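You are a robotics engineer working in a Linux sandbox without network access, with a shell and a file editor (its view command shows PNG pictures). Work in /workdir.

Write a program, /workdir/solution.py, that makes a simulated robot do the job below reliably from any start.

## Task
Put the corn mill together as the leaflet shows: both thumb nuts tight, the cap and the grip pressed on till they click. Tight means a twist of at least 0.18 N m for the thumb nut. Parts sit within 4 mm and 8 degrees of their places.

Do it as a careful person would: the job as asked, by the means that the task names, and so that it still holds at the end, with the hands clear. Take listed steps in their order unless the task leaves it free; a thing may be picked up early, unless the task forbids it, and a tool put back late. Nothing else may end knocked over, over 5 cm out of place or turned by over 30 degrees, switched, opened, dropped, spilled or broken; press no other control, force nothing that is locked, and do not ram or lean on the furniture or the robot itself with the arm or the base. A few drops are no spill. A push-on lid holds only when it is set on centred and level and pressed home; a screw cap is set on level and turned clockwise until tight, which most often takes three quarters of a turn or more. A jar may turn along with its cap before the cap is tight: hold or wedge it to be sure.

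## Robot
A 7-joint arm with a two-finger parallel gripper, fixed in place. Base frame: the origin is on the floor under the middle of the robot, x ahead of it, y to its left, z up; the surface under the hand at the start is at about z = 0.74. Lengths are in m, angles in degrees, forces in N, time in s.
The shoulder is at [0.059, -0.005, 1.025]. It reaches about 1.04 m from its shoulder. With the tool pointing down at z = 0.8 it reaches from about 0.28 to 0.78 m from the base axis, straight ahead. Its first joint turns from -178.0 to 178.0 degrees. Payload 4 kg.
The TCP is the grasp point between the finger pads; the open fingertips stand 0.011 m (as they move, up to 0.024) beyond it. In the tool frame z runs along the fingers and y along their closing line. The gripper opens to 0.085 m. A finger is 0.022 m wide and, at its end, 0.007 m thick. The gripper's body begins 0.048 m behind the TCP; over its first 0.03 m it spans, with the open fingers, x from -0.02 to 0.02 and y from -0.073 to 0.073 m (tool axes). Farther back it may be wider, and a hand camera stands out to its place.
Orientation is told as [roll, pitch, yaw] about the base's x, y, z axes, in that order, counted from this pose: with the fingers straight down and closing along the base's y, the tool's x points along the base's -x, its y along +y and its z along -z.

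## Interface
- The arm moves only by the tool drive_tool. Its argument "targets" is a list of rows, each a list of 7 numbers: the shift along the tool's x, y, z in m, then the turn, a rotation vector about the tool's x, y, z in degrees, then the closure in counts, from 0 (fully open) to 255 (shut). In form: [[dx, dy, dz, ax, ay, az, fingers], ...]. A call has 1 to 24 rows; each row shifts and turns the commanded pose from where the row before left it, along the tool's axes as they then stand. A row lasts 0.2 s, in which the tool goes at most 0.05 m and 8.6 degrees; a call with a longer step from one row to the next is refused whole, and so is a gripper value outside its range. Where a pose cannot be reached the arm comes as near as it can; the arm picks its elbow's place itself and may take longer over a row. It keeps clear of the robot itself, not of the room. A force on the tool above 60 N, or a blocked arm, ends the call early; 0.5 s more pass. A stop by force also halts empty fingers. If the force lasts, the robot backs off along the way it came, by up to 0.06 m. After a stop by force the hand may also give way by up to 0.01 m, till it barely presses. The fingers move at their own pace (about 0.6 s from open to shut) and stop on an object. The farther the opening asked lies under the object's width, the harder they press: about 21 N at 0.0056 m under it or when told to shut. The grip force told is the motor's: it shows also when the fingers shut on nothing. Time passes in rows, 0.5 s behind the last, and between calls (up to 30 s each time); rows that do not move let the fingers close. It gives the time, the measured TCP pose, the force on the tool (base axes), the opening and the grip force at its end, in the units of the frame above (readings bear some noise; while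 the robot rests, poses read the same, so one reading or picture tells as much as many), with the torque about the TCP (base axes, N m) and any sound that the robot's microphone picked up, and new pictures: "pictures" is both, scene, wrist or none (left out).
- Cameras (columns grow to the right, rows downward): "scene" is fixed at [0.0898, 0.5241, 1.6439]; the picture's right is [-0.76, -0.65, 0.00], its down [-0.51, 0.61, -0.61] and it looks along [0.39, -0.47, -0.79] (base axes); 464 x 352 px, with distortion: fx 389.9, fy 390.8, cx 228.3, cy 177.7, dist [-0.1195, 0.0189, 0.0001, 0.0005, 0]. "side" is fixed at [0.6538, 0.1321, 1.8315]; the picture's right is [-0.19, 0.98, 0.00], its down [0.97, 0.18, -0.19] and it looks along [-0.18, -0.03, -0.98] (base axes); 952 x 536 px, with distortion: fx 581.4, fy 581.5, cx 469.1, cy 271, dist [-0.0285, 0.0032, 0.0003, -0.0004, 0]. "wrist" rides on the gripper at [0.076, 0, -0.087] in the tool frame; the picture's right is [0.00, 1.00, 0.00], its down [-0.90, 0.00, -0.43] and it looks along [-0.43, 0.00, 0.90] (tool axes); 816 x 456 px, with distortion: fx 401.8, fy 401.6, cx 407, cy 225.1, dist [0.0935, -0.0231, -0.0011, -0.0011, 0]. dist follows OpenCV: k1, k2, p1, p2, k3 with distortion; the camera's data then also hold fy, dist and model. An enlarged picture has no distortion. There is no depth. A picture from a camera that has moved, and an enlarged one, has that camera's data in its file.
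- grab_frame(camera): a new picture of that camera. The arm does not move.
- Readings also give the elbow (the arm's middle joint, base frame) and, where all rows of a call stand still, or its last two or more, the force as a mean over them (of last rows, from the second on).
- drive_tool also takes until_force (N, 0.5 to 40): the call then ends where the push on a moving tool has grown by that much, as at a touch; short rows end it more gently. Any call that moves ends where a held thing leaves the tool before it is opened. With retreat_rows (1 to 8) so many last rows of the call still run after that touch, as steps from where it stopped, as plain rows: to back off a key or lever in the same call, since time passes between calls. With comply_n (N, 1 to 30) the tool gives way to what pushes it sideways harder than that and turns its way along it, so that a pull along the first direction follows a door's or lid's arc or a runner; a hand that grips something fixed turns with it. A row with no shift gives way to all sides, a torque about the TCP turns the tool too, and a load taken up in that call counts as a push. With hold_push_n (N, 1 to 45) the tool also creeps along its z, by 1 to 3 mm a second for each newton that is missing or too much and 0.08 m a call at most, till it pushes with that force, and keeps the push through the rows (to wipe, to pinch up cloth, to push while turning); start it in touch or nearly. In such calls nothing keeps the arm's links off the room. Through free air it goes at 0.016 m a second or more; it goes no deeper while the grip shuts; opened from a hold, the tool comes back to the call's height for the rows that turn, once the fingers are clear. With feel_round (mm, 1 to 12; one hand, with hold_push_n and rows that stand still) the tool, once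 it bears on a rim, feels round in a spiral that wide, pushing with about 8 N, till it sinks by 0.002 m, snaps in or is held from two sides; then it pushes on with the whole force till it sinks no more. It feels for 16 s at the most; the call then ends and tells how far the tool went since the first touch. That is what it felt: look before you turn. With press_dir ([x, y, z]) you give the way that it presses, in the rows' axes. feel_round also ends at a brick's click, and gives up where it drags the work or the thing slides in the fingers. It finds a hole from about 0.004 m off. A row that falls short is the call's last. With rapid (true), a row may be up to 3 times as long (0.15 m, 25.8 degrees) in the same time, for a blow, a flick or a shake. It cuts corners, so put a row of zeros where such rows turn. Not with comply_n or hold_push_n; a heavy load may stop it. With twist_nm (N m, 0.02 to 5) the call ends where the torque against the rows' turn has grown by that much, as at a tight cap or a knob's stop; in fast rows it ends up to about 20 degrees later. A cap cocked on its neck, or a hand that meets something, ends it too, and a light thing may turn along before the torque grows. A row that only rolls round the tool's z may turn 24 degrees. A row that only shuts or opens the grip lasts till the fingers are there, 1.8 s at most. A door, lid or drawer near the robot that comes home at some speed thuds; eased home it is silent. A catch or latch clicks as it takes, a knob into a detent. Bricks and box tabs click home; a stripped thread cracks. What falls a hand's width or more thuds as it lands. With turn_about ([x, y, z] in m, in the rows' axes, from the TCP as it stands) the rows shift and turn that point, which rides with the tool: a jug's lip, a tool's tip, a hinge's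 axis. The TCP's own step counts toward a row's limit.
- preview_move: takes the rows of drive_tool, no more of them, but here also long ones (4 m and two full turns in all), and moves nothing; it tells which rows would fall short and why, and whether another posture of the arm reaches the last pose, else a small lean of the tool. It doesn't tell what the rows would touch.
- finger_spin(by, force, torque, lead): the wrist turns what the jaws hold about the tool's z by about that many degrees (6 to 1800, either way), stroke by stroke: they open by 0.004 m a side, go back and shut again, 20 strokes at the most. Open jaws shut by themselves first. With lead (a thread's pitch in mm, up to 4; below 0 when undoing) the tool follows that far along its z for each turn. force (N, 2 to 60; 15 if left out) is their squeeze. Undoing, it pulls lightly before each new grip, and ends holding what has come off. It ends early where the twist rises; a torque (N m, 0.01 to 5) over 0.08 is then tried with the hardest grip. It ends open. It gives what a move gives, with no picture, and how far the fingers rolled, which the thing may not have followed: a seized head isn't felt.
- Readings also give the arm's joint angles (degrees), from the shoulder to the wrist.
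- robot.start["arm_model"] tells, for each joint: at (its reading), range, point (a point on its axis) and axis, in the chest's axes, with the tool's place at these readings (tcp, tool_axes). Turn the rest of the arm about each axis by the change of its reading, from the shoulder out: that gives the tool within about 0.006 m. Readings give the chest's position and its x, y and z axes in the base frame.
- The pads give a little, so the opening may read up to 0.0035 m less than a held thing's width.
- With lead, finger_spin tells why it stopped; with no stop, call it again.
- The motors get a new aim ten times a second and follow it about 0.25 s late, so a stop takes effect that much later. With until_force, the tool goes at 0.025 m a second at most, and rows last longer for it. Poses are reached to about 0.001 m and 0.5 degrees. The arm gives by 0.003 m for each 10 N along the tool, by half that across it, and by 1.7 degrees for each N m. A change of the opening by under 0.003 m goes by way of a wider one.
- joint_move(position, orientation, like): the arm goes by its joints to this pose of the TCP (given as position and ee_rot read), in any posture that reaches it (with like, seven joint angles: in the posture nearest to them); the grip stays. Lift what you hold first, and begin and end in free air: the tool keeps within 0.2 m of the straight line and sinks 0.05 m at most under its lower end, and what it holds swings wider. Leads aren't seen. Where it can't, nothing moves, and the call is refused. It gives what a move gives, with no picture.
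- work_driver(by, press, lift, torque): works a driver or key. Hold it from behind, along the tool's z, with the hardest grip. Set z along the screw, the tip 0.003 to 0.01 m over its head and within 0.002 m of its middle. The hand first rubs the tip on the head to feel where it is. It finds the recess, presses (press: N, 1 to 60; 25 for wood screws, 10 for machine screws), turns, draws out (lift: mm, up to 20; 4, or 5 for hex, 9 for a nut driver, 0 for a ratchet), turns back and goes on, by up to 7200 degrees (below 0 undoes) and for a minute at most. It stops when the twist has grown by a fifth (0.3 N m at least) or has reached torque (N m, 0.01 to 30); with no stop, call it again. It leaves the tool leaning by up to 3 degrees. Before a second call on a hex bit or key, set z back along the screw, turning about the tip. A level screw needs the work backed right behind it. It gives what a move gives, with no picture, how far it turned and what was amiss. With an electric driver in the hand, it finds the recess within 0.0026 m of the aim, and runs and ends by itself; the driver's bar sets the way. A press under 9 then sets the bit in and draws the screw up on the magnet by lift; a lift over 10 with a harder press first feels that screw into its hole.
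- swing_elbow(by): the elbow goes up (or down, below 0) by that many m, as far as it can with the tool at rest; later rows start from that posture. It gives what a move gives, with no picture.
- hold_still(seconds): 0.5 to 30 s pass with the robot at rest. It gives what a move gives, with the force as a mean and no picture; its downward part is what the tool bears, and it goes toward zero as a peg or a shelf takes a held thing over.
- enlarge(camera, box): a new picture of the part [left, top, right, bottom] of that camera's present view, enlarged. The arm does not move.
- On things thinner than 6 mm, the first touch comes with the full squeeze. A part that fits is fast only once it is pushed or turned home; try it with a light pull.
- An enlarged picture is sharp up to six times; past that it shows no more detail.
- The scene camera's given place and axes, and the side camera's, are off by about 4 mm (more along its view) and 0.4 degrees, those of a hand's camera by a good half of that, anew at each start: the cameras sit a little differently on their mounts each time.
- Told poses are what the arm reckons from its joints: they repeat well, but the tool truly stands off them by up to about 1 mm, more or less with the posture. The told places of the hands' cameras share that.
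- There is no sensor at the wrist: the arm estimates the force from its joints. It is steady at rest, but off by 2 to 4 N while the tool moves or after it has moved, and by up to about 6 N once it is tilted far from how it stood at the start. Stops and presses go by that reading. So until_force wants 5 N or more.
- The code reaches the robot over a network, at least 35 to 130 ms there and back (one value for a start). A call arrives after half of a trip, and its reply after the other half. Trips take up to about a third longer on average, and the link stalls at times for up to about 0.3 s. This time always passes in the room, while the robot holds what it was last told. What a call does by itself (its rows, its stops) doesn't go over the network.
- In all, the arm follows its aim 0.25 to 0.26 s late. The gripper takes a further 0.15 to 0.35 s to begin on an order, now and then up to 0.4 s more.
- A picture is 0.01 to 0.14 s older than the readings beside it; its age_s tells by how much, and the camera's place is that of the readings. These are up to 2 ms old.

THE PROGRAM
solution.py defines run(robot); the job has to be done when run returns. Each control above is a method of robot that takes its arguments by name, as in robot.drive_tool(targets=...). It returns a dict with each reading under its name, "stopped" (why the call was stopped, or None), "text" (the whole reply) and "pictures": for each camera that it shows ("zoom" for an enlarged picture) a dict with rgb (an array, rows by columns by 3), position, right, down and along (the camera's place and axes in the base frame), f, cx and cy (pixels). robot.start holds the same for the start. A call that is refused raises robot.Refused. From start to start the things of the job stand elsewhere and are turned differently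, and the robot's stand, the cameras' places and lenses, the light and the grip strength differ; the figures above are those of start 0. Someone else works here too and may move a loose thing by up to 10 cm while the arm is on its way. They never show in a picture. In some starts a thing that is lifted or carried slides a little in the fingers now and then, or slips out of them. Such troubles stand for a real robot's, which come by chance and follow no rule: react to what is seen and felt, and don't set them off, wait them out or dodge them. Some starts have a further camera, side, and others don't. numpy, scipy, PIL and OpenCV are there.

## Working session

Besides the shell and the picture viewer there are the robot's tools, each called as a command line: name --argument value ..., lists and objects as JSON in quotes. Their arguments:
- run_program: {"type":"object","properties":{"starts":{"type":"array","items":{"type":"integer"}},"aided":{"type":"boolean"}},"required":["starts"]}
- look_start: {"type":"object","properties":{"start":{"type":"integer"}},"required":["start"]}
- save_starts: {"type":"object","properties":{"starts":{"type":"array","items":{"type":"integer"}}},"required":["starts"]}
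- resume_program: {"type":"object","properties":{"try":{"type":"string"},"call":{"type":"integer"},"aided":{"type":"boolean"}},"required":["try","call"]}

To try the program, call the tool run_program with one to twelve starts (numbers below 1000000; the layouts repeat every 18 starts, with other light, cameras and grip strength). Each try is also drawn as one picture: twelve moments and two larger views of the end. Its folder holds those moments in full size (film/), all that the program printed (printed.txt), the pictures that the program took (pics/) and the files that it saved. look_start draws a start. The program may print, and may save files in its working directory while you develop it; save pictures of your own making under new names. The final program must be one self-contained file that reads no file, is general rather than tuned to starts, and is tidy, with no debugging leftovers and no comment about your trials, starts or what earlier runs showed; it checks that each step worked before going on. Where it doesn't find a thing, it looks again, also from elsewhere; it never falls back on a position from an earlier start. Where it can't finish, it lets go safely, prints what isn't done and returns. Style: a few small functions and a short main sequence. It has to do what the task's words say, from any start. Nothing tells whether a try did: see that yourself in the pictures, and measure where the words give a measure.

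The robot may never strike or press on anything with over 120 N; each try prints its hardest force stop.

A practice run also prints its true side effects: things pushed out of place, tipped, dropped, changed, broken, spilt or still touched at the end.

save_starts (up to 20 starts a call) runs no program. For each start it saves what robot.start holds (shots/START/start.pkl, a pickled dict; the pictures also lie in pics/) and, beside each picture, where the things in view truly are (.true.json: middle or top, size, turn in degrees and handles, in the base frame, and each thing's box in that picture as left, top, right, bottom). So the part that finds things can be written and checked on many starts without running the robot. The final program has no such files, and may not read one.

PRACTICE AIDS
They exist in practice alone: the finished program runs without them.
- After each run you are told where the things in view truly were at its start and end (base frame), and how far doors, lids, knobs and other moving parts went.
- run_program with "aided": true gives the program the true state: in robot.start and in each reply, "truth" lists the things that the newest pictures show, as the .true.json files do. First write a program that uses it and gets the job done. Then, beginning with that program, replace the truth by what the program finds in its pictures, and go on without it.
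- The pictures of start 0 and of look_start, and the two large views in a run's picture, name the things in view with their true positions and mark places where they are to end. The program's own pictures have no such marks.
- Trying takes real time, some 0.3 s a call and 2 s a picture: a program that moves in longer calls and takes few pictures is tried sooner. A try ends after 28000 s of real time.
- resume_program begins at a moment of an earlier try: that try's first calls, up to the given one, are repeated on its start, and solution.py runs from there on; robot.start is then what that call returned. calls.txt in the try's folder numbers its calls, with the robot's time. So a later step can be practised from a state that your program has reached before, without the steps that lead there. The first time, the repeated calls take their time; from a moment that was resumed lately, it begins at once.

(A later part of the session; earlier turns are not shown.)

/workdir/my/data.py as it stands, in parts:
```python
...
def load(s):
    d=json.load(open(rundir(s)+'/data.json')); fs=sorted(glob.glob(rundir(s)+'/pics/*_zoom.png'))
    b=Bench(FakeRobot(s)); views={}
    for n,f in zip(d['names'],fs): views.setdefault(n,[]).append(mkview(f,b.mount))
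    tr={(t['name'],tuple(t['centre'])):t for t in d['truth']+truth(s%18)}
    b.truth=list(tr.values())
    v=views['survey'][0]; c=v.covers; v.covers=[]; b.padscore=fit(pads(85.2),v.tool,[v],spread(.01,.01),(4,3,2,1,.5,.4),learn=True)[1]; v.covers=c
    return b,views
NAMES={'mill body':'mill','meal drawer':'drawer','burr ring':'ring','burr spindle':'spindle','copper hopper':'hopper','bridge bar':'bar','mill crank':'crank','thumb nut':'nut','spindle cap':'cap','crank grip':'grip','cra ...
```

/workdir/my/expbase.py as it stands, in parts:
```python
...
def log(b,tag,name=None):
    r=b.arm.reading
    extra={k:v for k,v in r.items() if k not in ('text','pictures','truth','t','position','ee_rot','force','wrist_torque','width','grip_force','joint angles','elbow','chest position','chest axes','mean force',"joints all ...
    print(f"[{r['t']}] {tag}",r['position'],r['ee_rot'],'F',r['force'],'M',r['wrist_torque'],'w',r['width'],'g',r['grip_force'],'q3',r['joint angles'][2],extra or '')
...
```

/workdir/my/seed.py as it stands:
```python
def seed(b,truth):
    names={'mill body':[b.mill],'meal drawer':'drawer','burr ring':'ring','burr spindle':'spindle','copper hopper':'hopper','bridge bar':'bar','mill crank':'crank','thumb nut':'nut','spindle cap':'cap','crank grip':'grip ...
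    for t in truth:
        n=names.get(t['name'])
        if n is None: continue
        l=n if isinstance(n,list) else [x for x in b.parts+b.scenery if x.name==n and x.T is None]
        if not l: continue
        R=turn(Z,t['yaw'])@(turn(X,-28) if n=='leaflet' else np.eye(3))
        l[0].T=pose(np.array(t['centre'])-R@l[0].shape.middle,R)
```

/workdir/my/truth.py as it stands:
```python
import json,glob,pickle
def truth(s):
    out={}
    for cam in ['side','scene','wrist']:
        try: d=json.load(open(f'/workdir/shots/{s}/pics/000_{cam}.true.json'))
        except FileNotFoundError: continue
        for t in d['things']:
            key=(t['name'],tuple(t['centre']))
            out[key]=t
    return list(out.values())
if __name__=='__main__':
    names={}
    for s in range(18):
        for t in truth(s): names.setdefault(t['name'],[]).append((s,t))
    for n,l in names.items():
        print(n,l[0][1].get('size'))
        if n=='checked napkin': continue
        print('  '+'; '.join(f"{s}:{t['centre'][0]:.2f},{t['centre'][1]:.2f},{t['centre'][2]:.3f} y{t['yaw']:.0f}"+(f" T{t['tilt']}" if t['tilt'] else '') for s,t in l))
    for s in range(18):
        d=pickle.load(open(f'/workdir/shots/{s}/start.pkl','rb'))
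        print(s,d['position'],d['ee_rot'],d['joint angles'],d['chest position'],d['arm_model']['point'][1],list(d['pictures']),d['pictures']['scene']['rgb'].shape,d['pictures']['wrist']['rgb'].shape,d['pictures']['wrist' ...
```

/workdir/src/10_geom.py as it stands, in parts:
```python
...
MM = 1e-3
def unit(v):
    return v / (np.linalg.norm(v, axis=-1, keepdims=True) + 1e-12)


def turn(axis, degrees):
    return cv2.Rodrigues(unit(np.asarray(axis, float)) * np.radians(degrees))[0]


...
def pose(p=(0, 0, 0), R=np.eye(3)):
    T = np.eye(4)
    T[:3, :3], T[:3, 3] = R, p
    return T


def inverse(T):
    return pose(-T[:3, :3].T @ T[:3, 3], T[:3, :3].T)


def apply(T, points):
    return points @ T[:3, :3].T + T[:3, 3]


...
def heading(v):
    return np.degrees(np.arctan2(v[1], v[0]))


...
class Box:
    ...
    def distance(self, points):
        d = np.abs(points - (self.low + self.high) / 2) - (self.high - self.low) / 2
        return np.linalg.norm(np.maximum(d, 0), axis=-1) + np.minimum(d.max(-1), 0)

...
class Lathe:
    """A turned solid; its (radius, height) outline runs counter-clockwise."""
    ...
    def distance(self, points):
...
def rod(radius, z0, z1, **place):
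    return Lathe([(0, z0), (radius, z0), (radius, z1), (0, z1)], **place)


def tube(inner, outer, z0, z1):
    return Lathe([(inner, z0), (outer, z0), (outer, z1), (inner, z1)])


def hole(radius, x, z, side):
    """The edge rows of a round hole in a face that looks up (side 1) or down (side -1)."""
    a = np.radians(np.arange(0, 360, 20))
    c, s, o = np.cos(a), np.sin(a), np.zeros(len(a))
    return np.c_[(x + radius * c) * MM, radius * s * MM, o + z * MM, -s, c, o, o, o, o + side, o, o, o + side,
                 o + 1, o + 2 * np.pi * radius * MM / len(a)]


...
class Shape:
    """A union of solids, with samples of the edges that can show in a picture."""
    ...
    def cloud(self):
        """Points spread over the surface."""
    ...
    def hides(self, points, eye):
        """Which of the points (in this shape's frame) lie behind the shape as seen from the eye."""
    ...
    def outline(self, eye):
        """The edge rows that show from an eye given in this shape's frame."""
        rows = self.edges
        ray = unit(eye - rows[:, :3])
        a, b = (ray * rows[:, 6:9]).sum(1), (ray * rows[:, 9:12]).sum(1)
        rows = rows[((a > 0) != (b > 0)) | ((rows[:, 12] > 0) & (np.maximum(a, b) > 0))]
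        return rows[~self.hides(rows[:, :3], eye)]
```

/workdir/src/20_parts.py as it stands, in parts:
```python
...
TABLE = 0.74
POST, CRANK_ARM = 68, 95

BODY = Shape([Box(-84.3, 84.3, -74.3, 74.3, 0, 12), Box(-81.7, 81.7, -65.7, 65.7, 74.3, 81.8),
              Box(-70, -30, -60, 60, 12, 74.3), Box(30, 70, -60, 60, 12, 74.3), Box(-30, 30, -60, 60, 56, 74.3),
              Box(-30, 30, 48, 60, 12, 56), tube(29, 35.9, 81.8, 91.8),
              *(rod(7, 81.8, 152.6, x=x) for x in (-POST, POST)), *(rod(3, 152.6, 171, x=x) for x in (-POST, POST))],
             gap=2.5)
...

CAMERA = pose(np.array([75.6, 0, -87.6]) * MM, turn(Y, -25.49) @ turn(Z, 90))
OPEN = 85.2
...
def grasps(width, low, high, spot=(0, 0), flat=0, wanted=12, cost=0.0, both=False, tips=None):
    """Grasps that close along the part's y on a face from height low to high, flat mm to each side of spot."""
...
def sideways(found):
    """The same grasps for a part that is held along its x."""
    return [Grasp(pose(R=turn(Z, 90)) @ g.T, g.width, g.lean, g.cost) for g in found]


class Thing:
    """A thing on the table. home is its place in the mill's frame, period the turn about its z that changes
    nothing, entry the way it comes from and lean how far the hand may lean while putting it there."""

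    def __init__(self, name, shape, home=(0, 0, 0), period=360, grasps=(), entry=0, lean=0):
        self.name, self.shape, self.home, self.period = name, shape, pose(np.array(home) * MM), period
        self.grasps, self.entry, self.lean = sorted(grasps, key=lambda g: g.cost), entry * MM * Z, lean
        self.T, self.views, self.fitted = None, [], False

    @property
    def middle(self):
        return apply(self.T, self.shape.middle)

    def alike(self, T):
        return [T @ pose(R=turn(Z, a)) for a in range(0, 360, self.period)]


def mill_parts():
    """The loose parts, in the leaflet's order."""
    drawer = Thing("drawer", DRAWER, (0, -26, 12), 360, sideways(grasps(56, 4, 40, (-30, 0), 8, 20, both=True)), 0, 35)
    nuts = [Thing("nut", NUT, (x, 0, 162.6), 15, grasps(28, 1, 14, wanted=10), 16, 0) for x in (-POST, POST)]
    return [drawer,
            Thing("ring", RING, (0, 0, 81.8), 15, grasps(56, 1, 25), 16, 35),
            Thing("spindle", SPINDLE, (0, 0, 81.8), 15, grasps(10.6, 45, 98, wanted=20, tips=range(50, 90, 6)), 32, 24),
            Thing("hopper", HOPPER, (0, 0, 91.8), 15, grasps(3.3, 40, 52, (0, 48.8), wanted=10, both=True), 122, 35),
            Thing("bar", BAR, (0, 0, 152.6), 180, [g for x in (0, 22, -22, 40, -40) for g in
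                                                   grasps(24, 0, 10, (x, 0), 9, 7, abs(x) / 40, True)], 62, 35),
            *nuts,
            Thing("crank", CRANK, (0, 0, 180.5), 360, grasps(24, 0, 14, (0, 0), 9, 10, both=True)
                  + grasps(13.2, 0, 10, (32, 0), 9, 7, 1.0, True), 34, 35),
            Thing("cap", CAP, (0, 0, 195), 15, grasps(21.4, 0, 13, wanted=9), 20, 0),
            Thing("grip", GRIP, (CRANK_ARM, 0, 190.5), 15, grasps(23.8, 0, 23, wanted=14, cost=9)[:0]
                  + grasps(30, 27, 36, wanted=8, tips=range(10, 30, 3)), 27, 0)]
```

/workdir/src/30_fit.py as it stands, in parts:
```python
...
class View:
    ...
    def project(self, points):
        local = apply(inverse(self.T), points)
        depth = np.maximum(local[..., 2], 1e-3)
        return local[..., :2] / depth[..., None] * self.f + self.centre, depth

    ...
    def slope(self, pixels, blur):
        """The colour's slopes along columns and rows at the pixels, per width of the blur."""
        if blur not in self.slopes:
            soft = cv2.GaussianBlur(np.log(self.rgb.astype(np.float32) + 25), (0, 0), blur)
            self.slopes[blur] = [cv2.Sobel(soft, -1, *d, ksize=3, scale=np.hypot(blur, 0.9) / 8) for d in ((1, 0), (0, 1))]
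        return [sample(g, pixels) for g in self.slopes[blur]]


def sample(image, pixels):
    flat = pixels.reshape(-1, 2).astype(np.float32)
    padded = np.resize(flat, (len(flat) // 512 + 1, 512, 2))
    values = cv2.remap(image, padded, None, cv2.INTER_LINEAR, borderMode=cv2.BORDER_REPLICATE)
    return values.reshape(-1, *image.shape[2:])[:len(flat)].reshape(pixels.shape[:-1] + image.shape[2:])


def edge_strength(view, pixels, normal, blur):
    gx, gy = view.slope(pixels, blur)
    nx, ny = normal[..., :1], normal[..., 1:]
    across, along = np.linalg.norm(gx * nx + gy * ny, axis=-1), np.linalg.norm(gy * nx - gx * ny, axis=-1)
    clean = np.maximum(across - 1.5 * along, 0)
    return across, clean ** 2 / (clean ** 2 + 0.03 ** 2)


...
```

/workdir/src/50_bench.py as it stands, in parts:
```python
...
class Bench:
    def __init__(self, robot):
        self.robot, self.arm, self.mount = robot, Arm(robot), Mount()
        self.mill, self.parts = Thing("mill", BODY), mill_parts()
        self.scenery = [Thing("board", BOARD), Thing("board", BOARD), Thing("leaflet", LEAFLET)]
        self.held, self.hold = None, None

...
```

View /workdir/my/m.png

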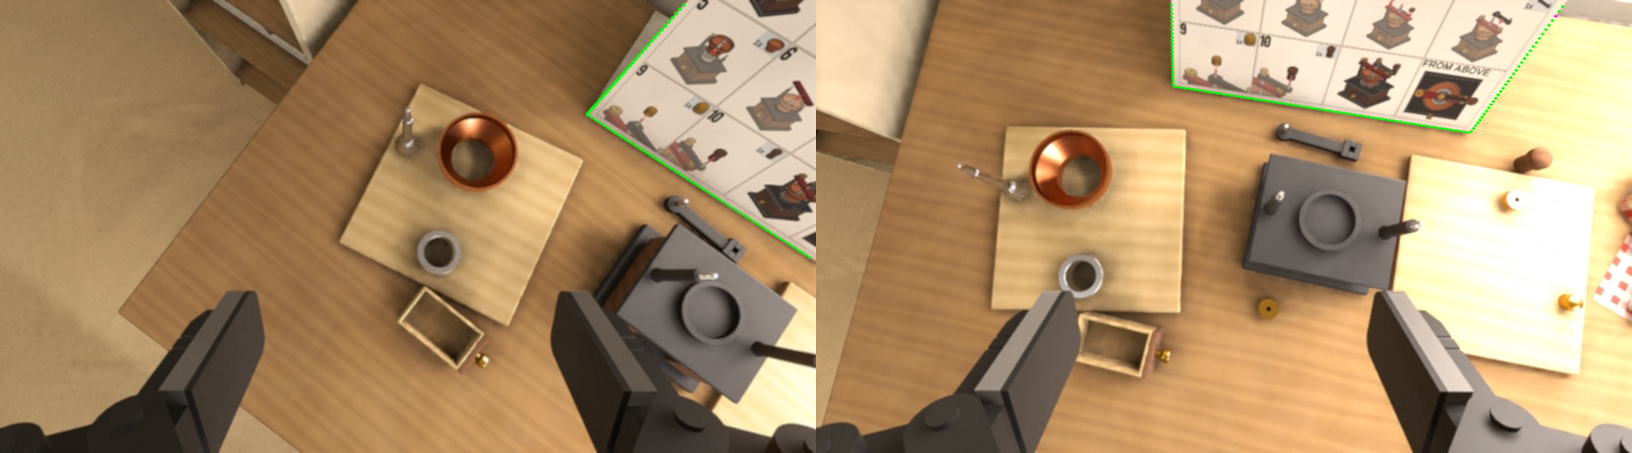

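```bash
cd /workdir && python3 - <<'E'
s=open('src/20_parts.py').read()
a=s.index('BODY = Shape'); b=s.index('CAMERA = pose')
s=s[:a]+'''BODY = Shape([Box(-84.3, 84.3, -74.3, 74.3, 0, 12), Box(-81.7, 81.7, -65.7, 65.7, 74.3, 82),
              Box(-70, -30, -60, 60, 12, 74.3), Box(30, 70, -60, 60, 12, 74.3), Box(-30, 30, -60, 60, 56, 74.3),
              Box(-30, 30, 48, 60, 12, 56), tube(29, 35.9, 82, 92),
              *(rod(7, 82, 152.4, x=x) for x in (-POST, POST)), *(rod(3, 152.4, 171, x=x) for x in (-POST, POST))],
             gap=2.5)
DRAWER = Shape([Box(-27.8, -24.2, -33, 61, 0, 40), Box(24.2, 27.8, -33, 61, 0, 40), Box(-24.2, 24.2, 57.4, 61, 0, 40),
                Box(-24.2, 24.2, -33, -29.4, 0, 40), Box(-24.2, 24.2, -29.4, 57.4, 0, 4),
                Box(-27.8, 27.8, -41, -33, 0, 40),
                Lathe([(0, 0), (4, 0), (4, 9), (8.5, 10.3), (8.5, 19.3), (0, 19.3)], y=-41, z=20.5, R=turn(X, 90))], gap=2)
RING = Shape([tube(19.6, 28, 0, 25.5)])
SPINDLE = Shape([Lathe([(0, 0), (17.5, 0), (17.5, 2.7), (6, 28.2), (6, 99), (0, 99)]), Box(-3.8, 3.8, -3.8, 3.8, 99, 115),
                 rod(2.5, 115, 125.6)], gap=1.2)
HOPPER = Shape([Lathe([(29.3, 0), (32.3, 0), (32.3, 16.4), (50.4, 38.5), (50.4, 52), (47.1, 52), (47.1, 40),
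                       (29.3, 17.5)])], gap=2)
BAR = Shape([Box(-82, 82, -12, 12, 0, 10)], [hole(r, x, z, side) for r, x in ((6.5, 0), (3.6, POST), (3.6, -POST))
                                             for z, side in ((10, 1), (0, -1))])
NUT = Shape([tube(3.2, 13.6, 0, 15)], gap=1)
CRANK = Shape([Box(-12, 12, -12, -4.2, 0, 14), Box(-12, 12, 4.2, 12, 0, 14), Box(-12, -4.2, -4.2, 4.2, 0, 14),
               Box(4.2, 12, -4.2, 4.2, 0, 14), Box(12, 90, -6.6, 6.6, 0, 10), rod(11.6, 0, 10, x=CRANK_ARM),
               rod(3.5, 10, 30, x=CRANK_ARM)])
CAP = Shape([Lathe([(2.8, 0), (10.8, 0), (10.8, 13), (9.3, 16), (4.5, 18.6), (0, 19), (0, 12), (2.8, 12)])], gap=1)
GRIP = Shape([Lathe([(4, 0), (11.9, 0), (11.9, 23.5), (15, 27.5), (15, 35.7), (12.6, 39.2), (6, 41.7), (0, 42), (0, 22),
                     (4, 22)])], gap=1)
BOARD = Shape([Box(-125, 125, -125, 125, 0, 12)], gap=4)
LEAFLET = Shape([Box(-210, 210, 0, 4, 3, 303)], gap=5)

'''+s[b:]
a=s.index('class Thing:')
s=s[:a]+'''class Thing:
    """A thing on the table. period is the turn about its z that changes nothing; rests are the ways it can lie."""

    def __init__(self, name, shape, tint, period=360, rests=(), grasps=(), home=(0, 0, 0), entry=0, lean=0):
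        """home is a part's place on the mill, entry how far over it the part is free, and lean how far the hand
        may lean while putting it there."""
        self.name, self.shape, self.tint, self.period, self.rests = name, shape, tint, period, [np.eye(3), *rests]
        self.grasps = sorted(grasps, key=lambda g: g.cost)
        self.home, self.entry, self.lean = pose(np.array(home) * MM), entry * MM, lean
        self.T, self.views, self.mounted = None, [], False

    @property
    def middle(self):
        return apply(self.T, self.shape.middle)

    def alike(self, T):
        return [T @ pose(R=turn(Z, a)) for a in range(0, 360, self.period)]

    def resting(self, R, spot, level):
        """Its pose when it lies turned by R on a level, with its middle over the spot."""
        return pose(np.r_[(spot - R @ self.shape.middle)[:2], level - (self.shape.hull @ R[2]).min()], R)


def tipped(axis, *angles):
    return [turn(axis, a) for a in angles]


def mill_parts():
    """The loose parts, in the leaflet's order."""
    bar = [g for x in (0, 22, -22, 40, -40) for g in grasps(24, 0, 10, (x, 0), 9, 7, abs(x) / 40, True)]
    crank = grasps(24, 0, 14, (0, 0), 9, 10, both=True) + grasps(13.2, 0, 10, (32, 0), 9, 7, 1.0, True)
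    return [Thing("drawer", DRAWER, "wood", 360, tipped(Y, 90, -90, 180),
                  sideways(grasps(56, 4, 40, (-30, 0), 8, 20, both=True)), (0, -26, 12), 0, 35),
            Thing("ring", RING, "grey", 15, tipped(Y, 90), grasps(55, 1, 25), (0, 0, 82), 16, 35),
            Thing("spindle", SPINDLE, "grey", 15, tipped(Y, 97),
                  grasps(12, 45, 98, wanted=20, tips=range(50, 90, 6)), (0, 0, 82), 32, 24),
            Thing("hopper", HOPPER, "copper", 15, tipped(Y, 65, 180),
                  grasps(3.3, 40, 52, (0, 48.8), wanted=10, both=True), (0, 0, 92), 122, 35),
            Thing("bar", BAR, "red", 180, tipped(X, 90), bar, (0, 0, 152.4), 62, 35),
            *(Thing("nut", NUT, "brass", 15, tipped(Y, 90), grasps(28, 1, 14, wanted=10), (x, 0, 162.4), 16, 0)
              for x in (-POST, POST)),
            Thing("crank", CRANK, "grey", 360, [*tipped(X, 90, -90), turn(Y, 171)], crank, (0, 0, 181), 34, 35),
            Thing("cap", CAP, "brass", 15, tipped(Y, 90), grasps(22, 0, 13, wanted=9), (0, 0, 198.8), 20, 0),
            Thing("grip", GRIP, "brown", 15, tipped(Y, 84),
                  grasps(30, 27, 36, wanted=8, tips=range(10, 30, 3)), (CRANK_ARM, 0, 191), 27, 0)]


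'''
open('src/20_parts.py','w').write(s)
s=open('src/50_bench.py').read()
s=s.replace('''Thing("mill", BODY), mill_parts()''','''Thing("mill", BODY, "grey", 180), mill_parts()''')
s=s.replace('''        self.scenery = [Thing("board", BOARD), Thing("board", BOARD), Thing("leaflet", LEAFLET)]
''','''        self.leaflet, self.boards = Thing("leaflet", LEAFLET, "grey"), [Thing("board", BOARD, "wood", 90) for _ in "ab"]
        self.leaflet.rests, self.scenery = tipped(X, -30), [self.leaflet, *self.boards]
''')
open('src/50_bench.py','w').write(s)
s=open('src/30_fit.py').read()
s=s.replace('''            self.slopes[blur] = [cv2.Sobel(soft, -1, *d, ksize=3, scale=np.hypot(blur, 0.9) / 8) for d in ((1, 0), (0, 1))]
        return [sample(g, pixels) for g in self.slopes[blur]]''','''            self.slopes[blur] = [cv2.Sobel(soft, -1, *d, scale=1000 * np.hypot(blur, 0.9)).astype(np.int16)
                                 for d in ((1, 0), (0, 1))]
        return [sample(g, pixels) / np.float32(8000) for g in self.slopes[blur]]''')
s=s.replace('''def edge_strength(view, pixels, normal, blur):''','''def edge_strength(view, pixels, normal, blur, faint=0.03):''').replace('0.03 ** 2)','faint ** 2)')
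open('src/30_fit.py','w').write(s)
E
cat > src/35_search.py <<'E'
# ---------------------------------------------------------------- searching the table

# For each tint, the ranges of its redness and its yellowness.
TINTS = {"wood": (-0.13, 0.07, 0.15, 0.55), "grey": (-0.07, 0.13, -0.3, 0.21), "brass": (-0.9, -0.09, 0.5, 2.5),
         "copper": (0.06, 0.6, 0.48, 1.5), "red": (0.3, 1.5, -0.3, 0.42), "brown": (0.07, 0.3, 0.18, 0.6)}


def tint_share(colours, tint):
    red, green, blue = np.moveaxis(np.log(colours.astype(np.float32) + 8), -1, 0)
    yellowness = green - blue
    redness, (r0, r1, y0, y1) = red - green - 0.6 * yellowness, TINTS[tint]
    inside = np.minimum(np.minimum(redness - r0, r1 - redness), np.minimum(yellowness - y0, y1 - yellowness) / 2)
    return np.clip(inside / 0.05 + 0.5, 0, 1)


def cover_mask(view, covers):
    mask = np.zeros(view.rgb.shape[:2], np.uint8)
    for shape, T in covers:
        for solid in shape.solids:
            pixels, depth = view.project(apply(T, solid_hull(solid)))
            if (depth > 0.02).sum() > 2:
                cv2.fillConvexPoly(mask, cv2.convexHull(pixels[depth > 0.02].astype(np.int32)), 1)
    return cv2.dilate(mask, np.ones((7, 7), np.uint8)) > 0


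@functools.cache
def solid_hull(solid):
    return Shape([solid]).hull


@functools.cache
def stencil(thing, rest):
    """How a resting thing shows from above: edge points, their tangents, points on it and points around it."""
    T, shape = thing.resting(thing.rests[rest], np.zeros(3), 0), thing.shape
    eyes = apply(inverse(T), np.array([(0, 0, 1), (0.3, 0, 1), (-0.3, 0, 1), (0, 0.3, 1), (0, -0.3, 1)]))
    rows = np.vstack([shape.outline(eye) for eye in eyes])
    rows = rows[apply(T, rows[:, :3])[:, 2] < 0.13]
    rows = rows[np.argsort(np.arctan2(*apply(T, rows[:, :3])[:, :2].T))]
    rows = rows[np.searchsorted(np.cumsum(rows[:, 13]), (np.arange(50) + 0.5) / 50 * rows[:, 13].sum())]
    tops = apply(T, shape.cloud[~shape.hides(shape.cloud, eyes[0])])
    tops, luck = tops[tops[:, 2] < 0.13], np.random.default_rng(0)
    around = luck.choice(tops, 600) + unit(luck.normal(size=(600, 3)) * [1, 1, 0]) * 9 * MM
    around = around[shape.distance(apply(inverse(T), around)) > 6 * MM]
    around = around[~shape.hides(apply(inverse(T), around), eyes[0])]
    return apply(T, rows[:, :3]), rows[:, 3:6] @ T[:3, :3].T, luck.choice(tops, 25), luck.choice(around, 25)


class Survey:
    """The edges and tints that pictures from above agree on, on a grid of level layers over the table."""
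    CELL, LAYER, CORNER, SIZE, RIM = 4 * MM, 6 * MM, np.array([-0.2, -1.0]), (310, 470), 30000

    def __init__(self, views):
        self.views, self.layers = views, {}
        self.spots = np.indices(self.SIZE).reshape(2, -1).T * self.CELL + self.CORNER
        self.maps = [self.features(view) for view in views]
        self.cover([])

    def features(self, view):
        """Per pixel, from 0 to 50: edges that run in eight directions, any edge, the tints, and a one."""
        pixels = np.indices(view.size, np.float32).T
        normals = [unit(view.T[:3, :2].T @ turn(Z, 22.5 * k) @ Y).astype(np.float32) for k in range(8)]
        edges = [edge_strength(view, pixels, normal, 0.8, 0.06)[1] for normal in normals]
        edges = [cv2.blur(cv2.dilate(e, np.ones((3, 3))), (3, 3)) for e in [*edges, np.max(edges, 0) ** 2]]
        tints = [tint_share(cv2.blur(view.rgb, (2, 2)), tint) for tint in TINTS]
        return np.dstack([np.uint8(50 * m) for m in edges + tints] + [np.ones(pixels.shape[:2], np.uint8)])

    def cover(self, covers):
        """Leaves out what these posed shapes and the hand hide."""
        for view, features in zip(self.views, self.maps):
            features[cover_mask(view, view.covers + covers)] = 0
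            features[[0, -1]] = features[:, [0, -1]] = 0
        self.layers = {}

    def layer(self, index):
        if index not in self.layers:
            total = np.zeros((len(self.spots), 16), np.float32)
            for view, features in zip(self.views, self.maps):
                pixels, _ = view.project(np.c_[self.spots, np.full(len(self.spots), TABLE + index * self.LAYER)])
                column, row = np.clip(np.rint(pixels), 0, view.size - 1).astype(int).T
                total += features[row, column]
            mean = np.uint8(total[:, :15] / (10 * total[:, 15:] + 1) + 0.5)
            self.layers[index] = np.pad(mean.T, ((0, 0), (self.RIM, self.RIM))).copy()
        return self.layers[index]

    def total(self, points, channels):
        """For each spot, the sum of the channels at these offsets from it."""
        total = np.zeros(len(self.spots), np.uint8)
        starts = np.rint(points[:, :2] / self.CELL).astype(int) @ [self.SIZE[1], 1] + self.RIM
        for index, channel, start in zip(np.rint(points[:, 2] / self.LAYER).astype(int), channels, starts):
            total += self.layer(index)[channel, start:start + len(total)]
        return total.astype(np.int16)

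    def proposals(self, thing, rest, level, count):
        """The likeliest poses of a thing that rests in this way on a level: (score, pose)."""
        edges, tangents, tops, around = stencil(thing, rest)
        period = thing.period if abs(thing.rests[rest][2, 2]) > 0.99 else 360
        yaws = np.linspace(0, period, int(np.radians(period) * thing.shape.radius / (7 * MM)) + 1, endpoint=False)
        tint, best = [9 + list(TINTS).index(thing.tint)] * 25, np.zeros(len(self.spots), np.int32)
        for i, yaw in enumerate(yaws):
            T = pose((level - TABLE) * Z, turn(Z, yaw))
            runs = np.where(np.abs(tangents[:, 2]) > 0.9, 8, np.rint((heading(tangents.T) + yaw) / 22.5) % 8)
            score = 3 * self.total(apply(T, edges), runs.astype(int))
            if thing.tint != "wood":
                score += 3 * self.total(apply(T, tops), tint) - 3 * self.total(apply(T, around), tint)
            np.maximum(best, score.astype(np.int32) * 256 + i, out=best)
        grid = best.reshape(self.SIZE).astype(np.float32)
        peaks = np.flatnonzero((grid == cv2.dilate(grid, np.ones((7, 7)))) & (grid > 256 * 250))
        return [(best[k] // 256 / 750, thing.resting(turn(Z, yaws[best[k] % 256]) @ thing.rests[rest],
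                                                     np.r_[self.spots[k], 0], level))
                for k in peaks[np.argsort(-best[peaks])[:count]]]


E
cat > my/d1.py <<'E'
exec(open('/workdir/my/data.py').read())
for s in map(int,sys.argv[1:]):
    b,views=load(s); t0=time.time(); sv=Survey(views['survey']); out=f'{s} ({time.time()-t0:.1f}s)'
    seen=set()
    for p in [b.leaflet,b.mill,b.boards[0]]+b.parts:
        if p.name in seen: continue
        seen.add(p.name)
        c=sorted([(sc,T,r,l) for r in range(len(p.rests)) for l in ((0,) if p in (b.leaflet,b.mill,b.boards[0]) else (0,.012)) for sc,T in sv.proposals(p,r,TABLE+l,6)],key=lambda c:-c[0])
        tr=[np.array(t['centre']) for t in b.truth if NAMES.get(t['name'])==p.name]
        ok=lambda T,t: np.linalg.norm((apply(T,p.shape.middle)-t)[:2])<(.03 if p is b.leaflet else .014)
        good=[max([x[0] for x in c if ok(x[1],t)],default=0) for t in tr]; bad=max([x[0] for x in c if not any(np.linalg.norm((apply(x[1],p.shape.middle)-t)[:2])<p.shape.radius*.7 for t in tr)],default=0)
        out+=f" {p.name} {'/'.join('%.2f'%g for g in good)}|{bad:.2f}"+('!' if tr and min(good)<=bad else '')
        if p is b.leaflet and c: p.T=c[0][1]; sv.cover([(p.shape,p.T)])
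    print(out,f'{time.time()-t0:.1f}s',flush=True)
E
(python3 my/d1.py 18 19 20 21 22 23 24 25 26 > my/o1.txt 2>&1 & python3 my/d1.py 27 28 29 30 31 32 33 34 35 > my/o2.txt 2>&1; wait); cat my/o1.txt my/o2.txt
```

```text
18 (1.7s) leaflet |0.84 mill 0.72|0.52 board 0.82/0.84|0.00 drawer 0.83|0.66 ring 1.11|0.86 spindle 0.00|0.83! hopper 1.02|0.63 bar 1.22|0.83 nut 1.10/1.18|0.91 crank 1.22|0.80 cap 1.06|1.18! grip 0.89|0.77 14.0s
19 (1.2s) leaflet |0.79 mill 0.71|0.49 board |0.78 drawer 0.71|0.63 ring 1.02|0.80 spindle 0.75|0.82! hopper 0.95|0.56 bar 1.00|0.73 nut 1.10/1.12|0.84 crank 0.94|0.78 cap 0.94|1.11! grip 0.94|0.91 9.7s
20 (1.4s) leaflet |0.84 mill 0.72|0.49 board 0.71/0.74|0.00 drawer 0.76|0.65 ring 1.12|0.84 spindle 0.00|0.94! hopper 0.71|0.57 bar 0.98|0.82 nut 1.06/1.08|0.82 crank 1.11|0.93 cap 0.98|1.20! grip 0.72|0.84! 11.3s
21 (1.4s) leaflet |0.77 mill 0.78|0.58 board 0.70/0.71|0.46 drawer 0.74|0.65 ring 0.86|0.89! spindle 0.00|0.91! hopper 1.04|0.63 bar 1.12|0.82 nut 1.08/0.72|0.91! crank 1.16|0.94 cap 1.07|1.10! grip 0.98|0.82 10.3s
22 (1.5s) leaflet |0.86 mill 0.72|0.50 board 0.82/0.79|0.00 drawer 0.72|0.65 ring 1.04|0.83 spindle 0.00|0.86! hopper 0.86|0.59 bar 1.12|0.75 nut 1.06/0.78|0.89! crank 1.21|0.80 cap 1.01|1.08! grip 0.94|0.89 12.3s
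23 (1.4s) leaflet |0.80 mill 0.70|0.59 board 0.86|0.68 drawer 0.70|0.70! ring 1.11|0.87 spindle 0.00|0.90! hopper 0.88|0.62 bar 0.98|0.74 nut 1.05/1.11|0.92 crank 1.14|0.90 cap 1.04|1.16! grip 0.98|0.81 16.1s
24 (1.3s) leaflet |0.83 mill 0.73|0.50 board 0.78|0.75 drawer 0.74|0.64 ring 0.91|0.81 spindle 0.00|0.84! hopper 0.74|0.60 bar 1.14|0.78 nut 0.85/1.07|0.81 crank 1.11|0.81 cap 0.92|1.08! grip 0.83|0.78 12.9s
25 (1.3s) leaflet |0.82 mill 0.79|0.58 board 0.67/0.71|0.46 drawer 0.79|0.61 ring 0.99|0.86 spindle 0.90|0.86 hopper 1.05|0.60 bar 1.04|0.85 nut 1.01/1.01|0.87 crank 1.06|0.86 cap 0.98|1.14! grip 0.73|0.69 11.1s
26 (1.3s) leaflet |0.85 mill 0.76|0.56 board 0.72|0.66 drawer 0.65|0.66! ring 1.12|0.89 spindle 1.21|0.84 hopper 1.00|0.62 bar 1.04|0.82 nut 1.15/1.02|0.90 crank 1.07|1.12! cap 1.09|1.16! grip 0.75|0.88! 15.7s
27 (1.6s) leaflet |0.86 mill 0.79|0.51 board 0.77|0.72 drawer 0.75|0.67 ring 1.08|0.82 spindle 1.03|0.86 hopper 1.00|0.57 bar 1.06|0.79 nut 1.10/0.96|0.94 crank 1.13|1.07 cap 1.04|1.10! grip 1.02|0.75 13.9s
28 (1.2s) leaflet |0.83 mill 0.77|0.50 board 0.67|0.76! drawer 0.68|0.64 ring 1.30|0.81 spindle 0.69|0.82! hopper 1.01|0.55 bar 1.06|0.85 nut 0.78/0.76|0.89! crank 1.10|0.92 cap 0.96|0.85 grip 0.97|0.86 10.9s
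29 (2.1s) leaflet |0.84 mill 0.72|0.51 board 0.76|0.82! drawer 0.74|0.64 ring 0.93|0.82 spindle 0.80|0.88! hopper 0.99|0.62 bar 1.10|0.74 nut 0.64/0.93|0.89! crank 1.12|0.88 cap 1.02|0.98 grip 0.98|0.78 12.4s
30 (1.9s) leaflet |0.82 mill 0.78|0.55 board 0.88|0.71 drawer 0.76|0.68 ring 1.00|0.85 spindle 0.00|0.94! hopper 0.98|0.62 bar 1.14|0.79 nut 1.11/1.09|0.92 crank 1.22|0.79 cap 1.00|1.10! grip 0.95|0.79 10.3s
31 (1.5s) leaflet |0.82 mill 0.76|0.52 board 0.72|0.85! drawer 0.77|0.64 ring 1.15|0.82 spindle 0.00|0.84! hopper 0.69|0.60 bar 1.24|0.76 nut 0.99/1.06|0.95 crank 1.11|0.92 cap 1.03|1.10! grip 0.83|0.82 10.6s
32 (1.6s) leaflet |0.88 mill 0.76|0.48 board 0.75|0.73 drawer 0.75|0.66 ring 1.21|0.84 spindle 0.83|0.86! hopper 0.84|0.59 bar 1.20|0.81 nut 1.07/1.09|0.86 crank 1.17|0.87 cap 0.98|1.18! grip 0.96|0.86 15.5s
33 (1.4s) leaflet |0.72 mill 0.63|0.56 board 0.70|0.68 drawer 0.68|0.66 ring 1.16|0.94 spindle 1.04|0.86 hopper 1.00|0.63 bar 0.98|0.83 nut 1.16/1.05|0.96 crank 1.07|0.92 cap 1.06|1.21! grip 0.98|0.82 13.2s
34 (1.6s) leaflet 0.80|0.00 mill 0.74|0.47 board 0.78/0.78|0.00 drawer 0.76|0.60 ring 1.07|0.79 spindle 0.68|0.88! hopper 0.99|0.52 bar 1.03|0.81 nut 0.58/1.06|0.78! crank 1.02|0.91 cap 0.88|1.02! grip 0.78|0.73 11.2s
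35 (1.4s) leaflet |0.79 mill 0.70|0.52 board 0.68/0.82|0.45 drawer 0.78|0.66 ring 1.24|0.84 spindle 0.00|0.88! hopper 1.02/1.02|0.60 bar 1.16|0.83 nut 1.13/1.00|0.87 crank 1.24|0.82 cap 1.00|1.10! grip 0.73|0.94! 15.1s
```

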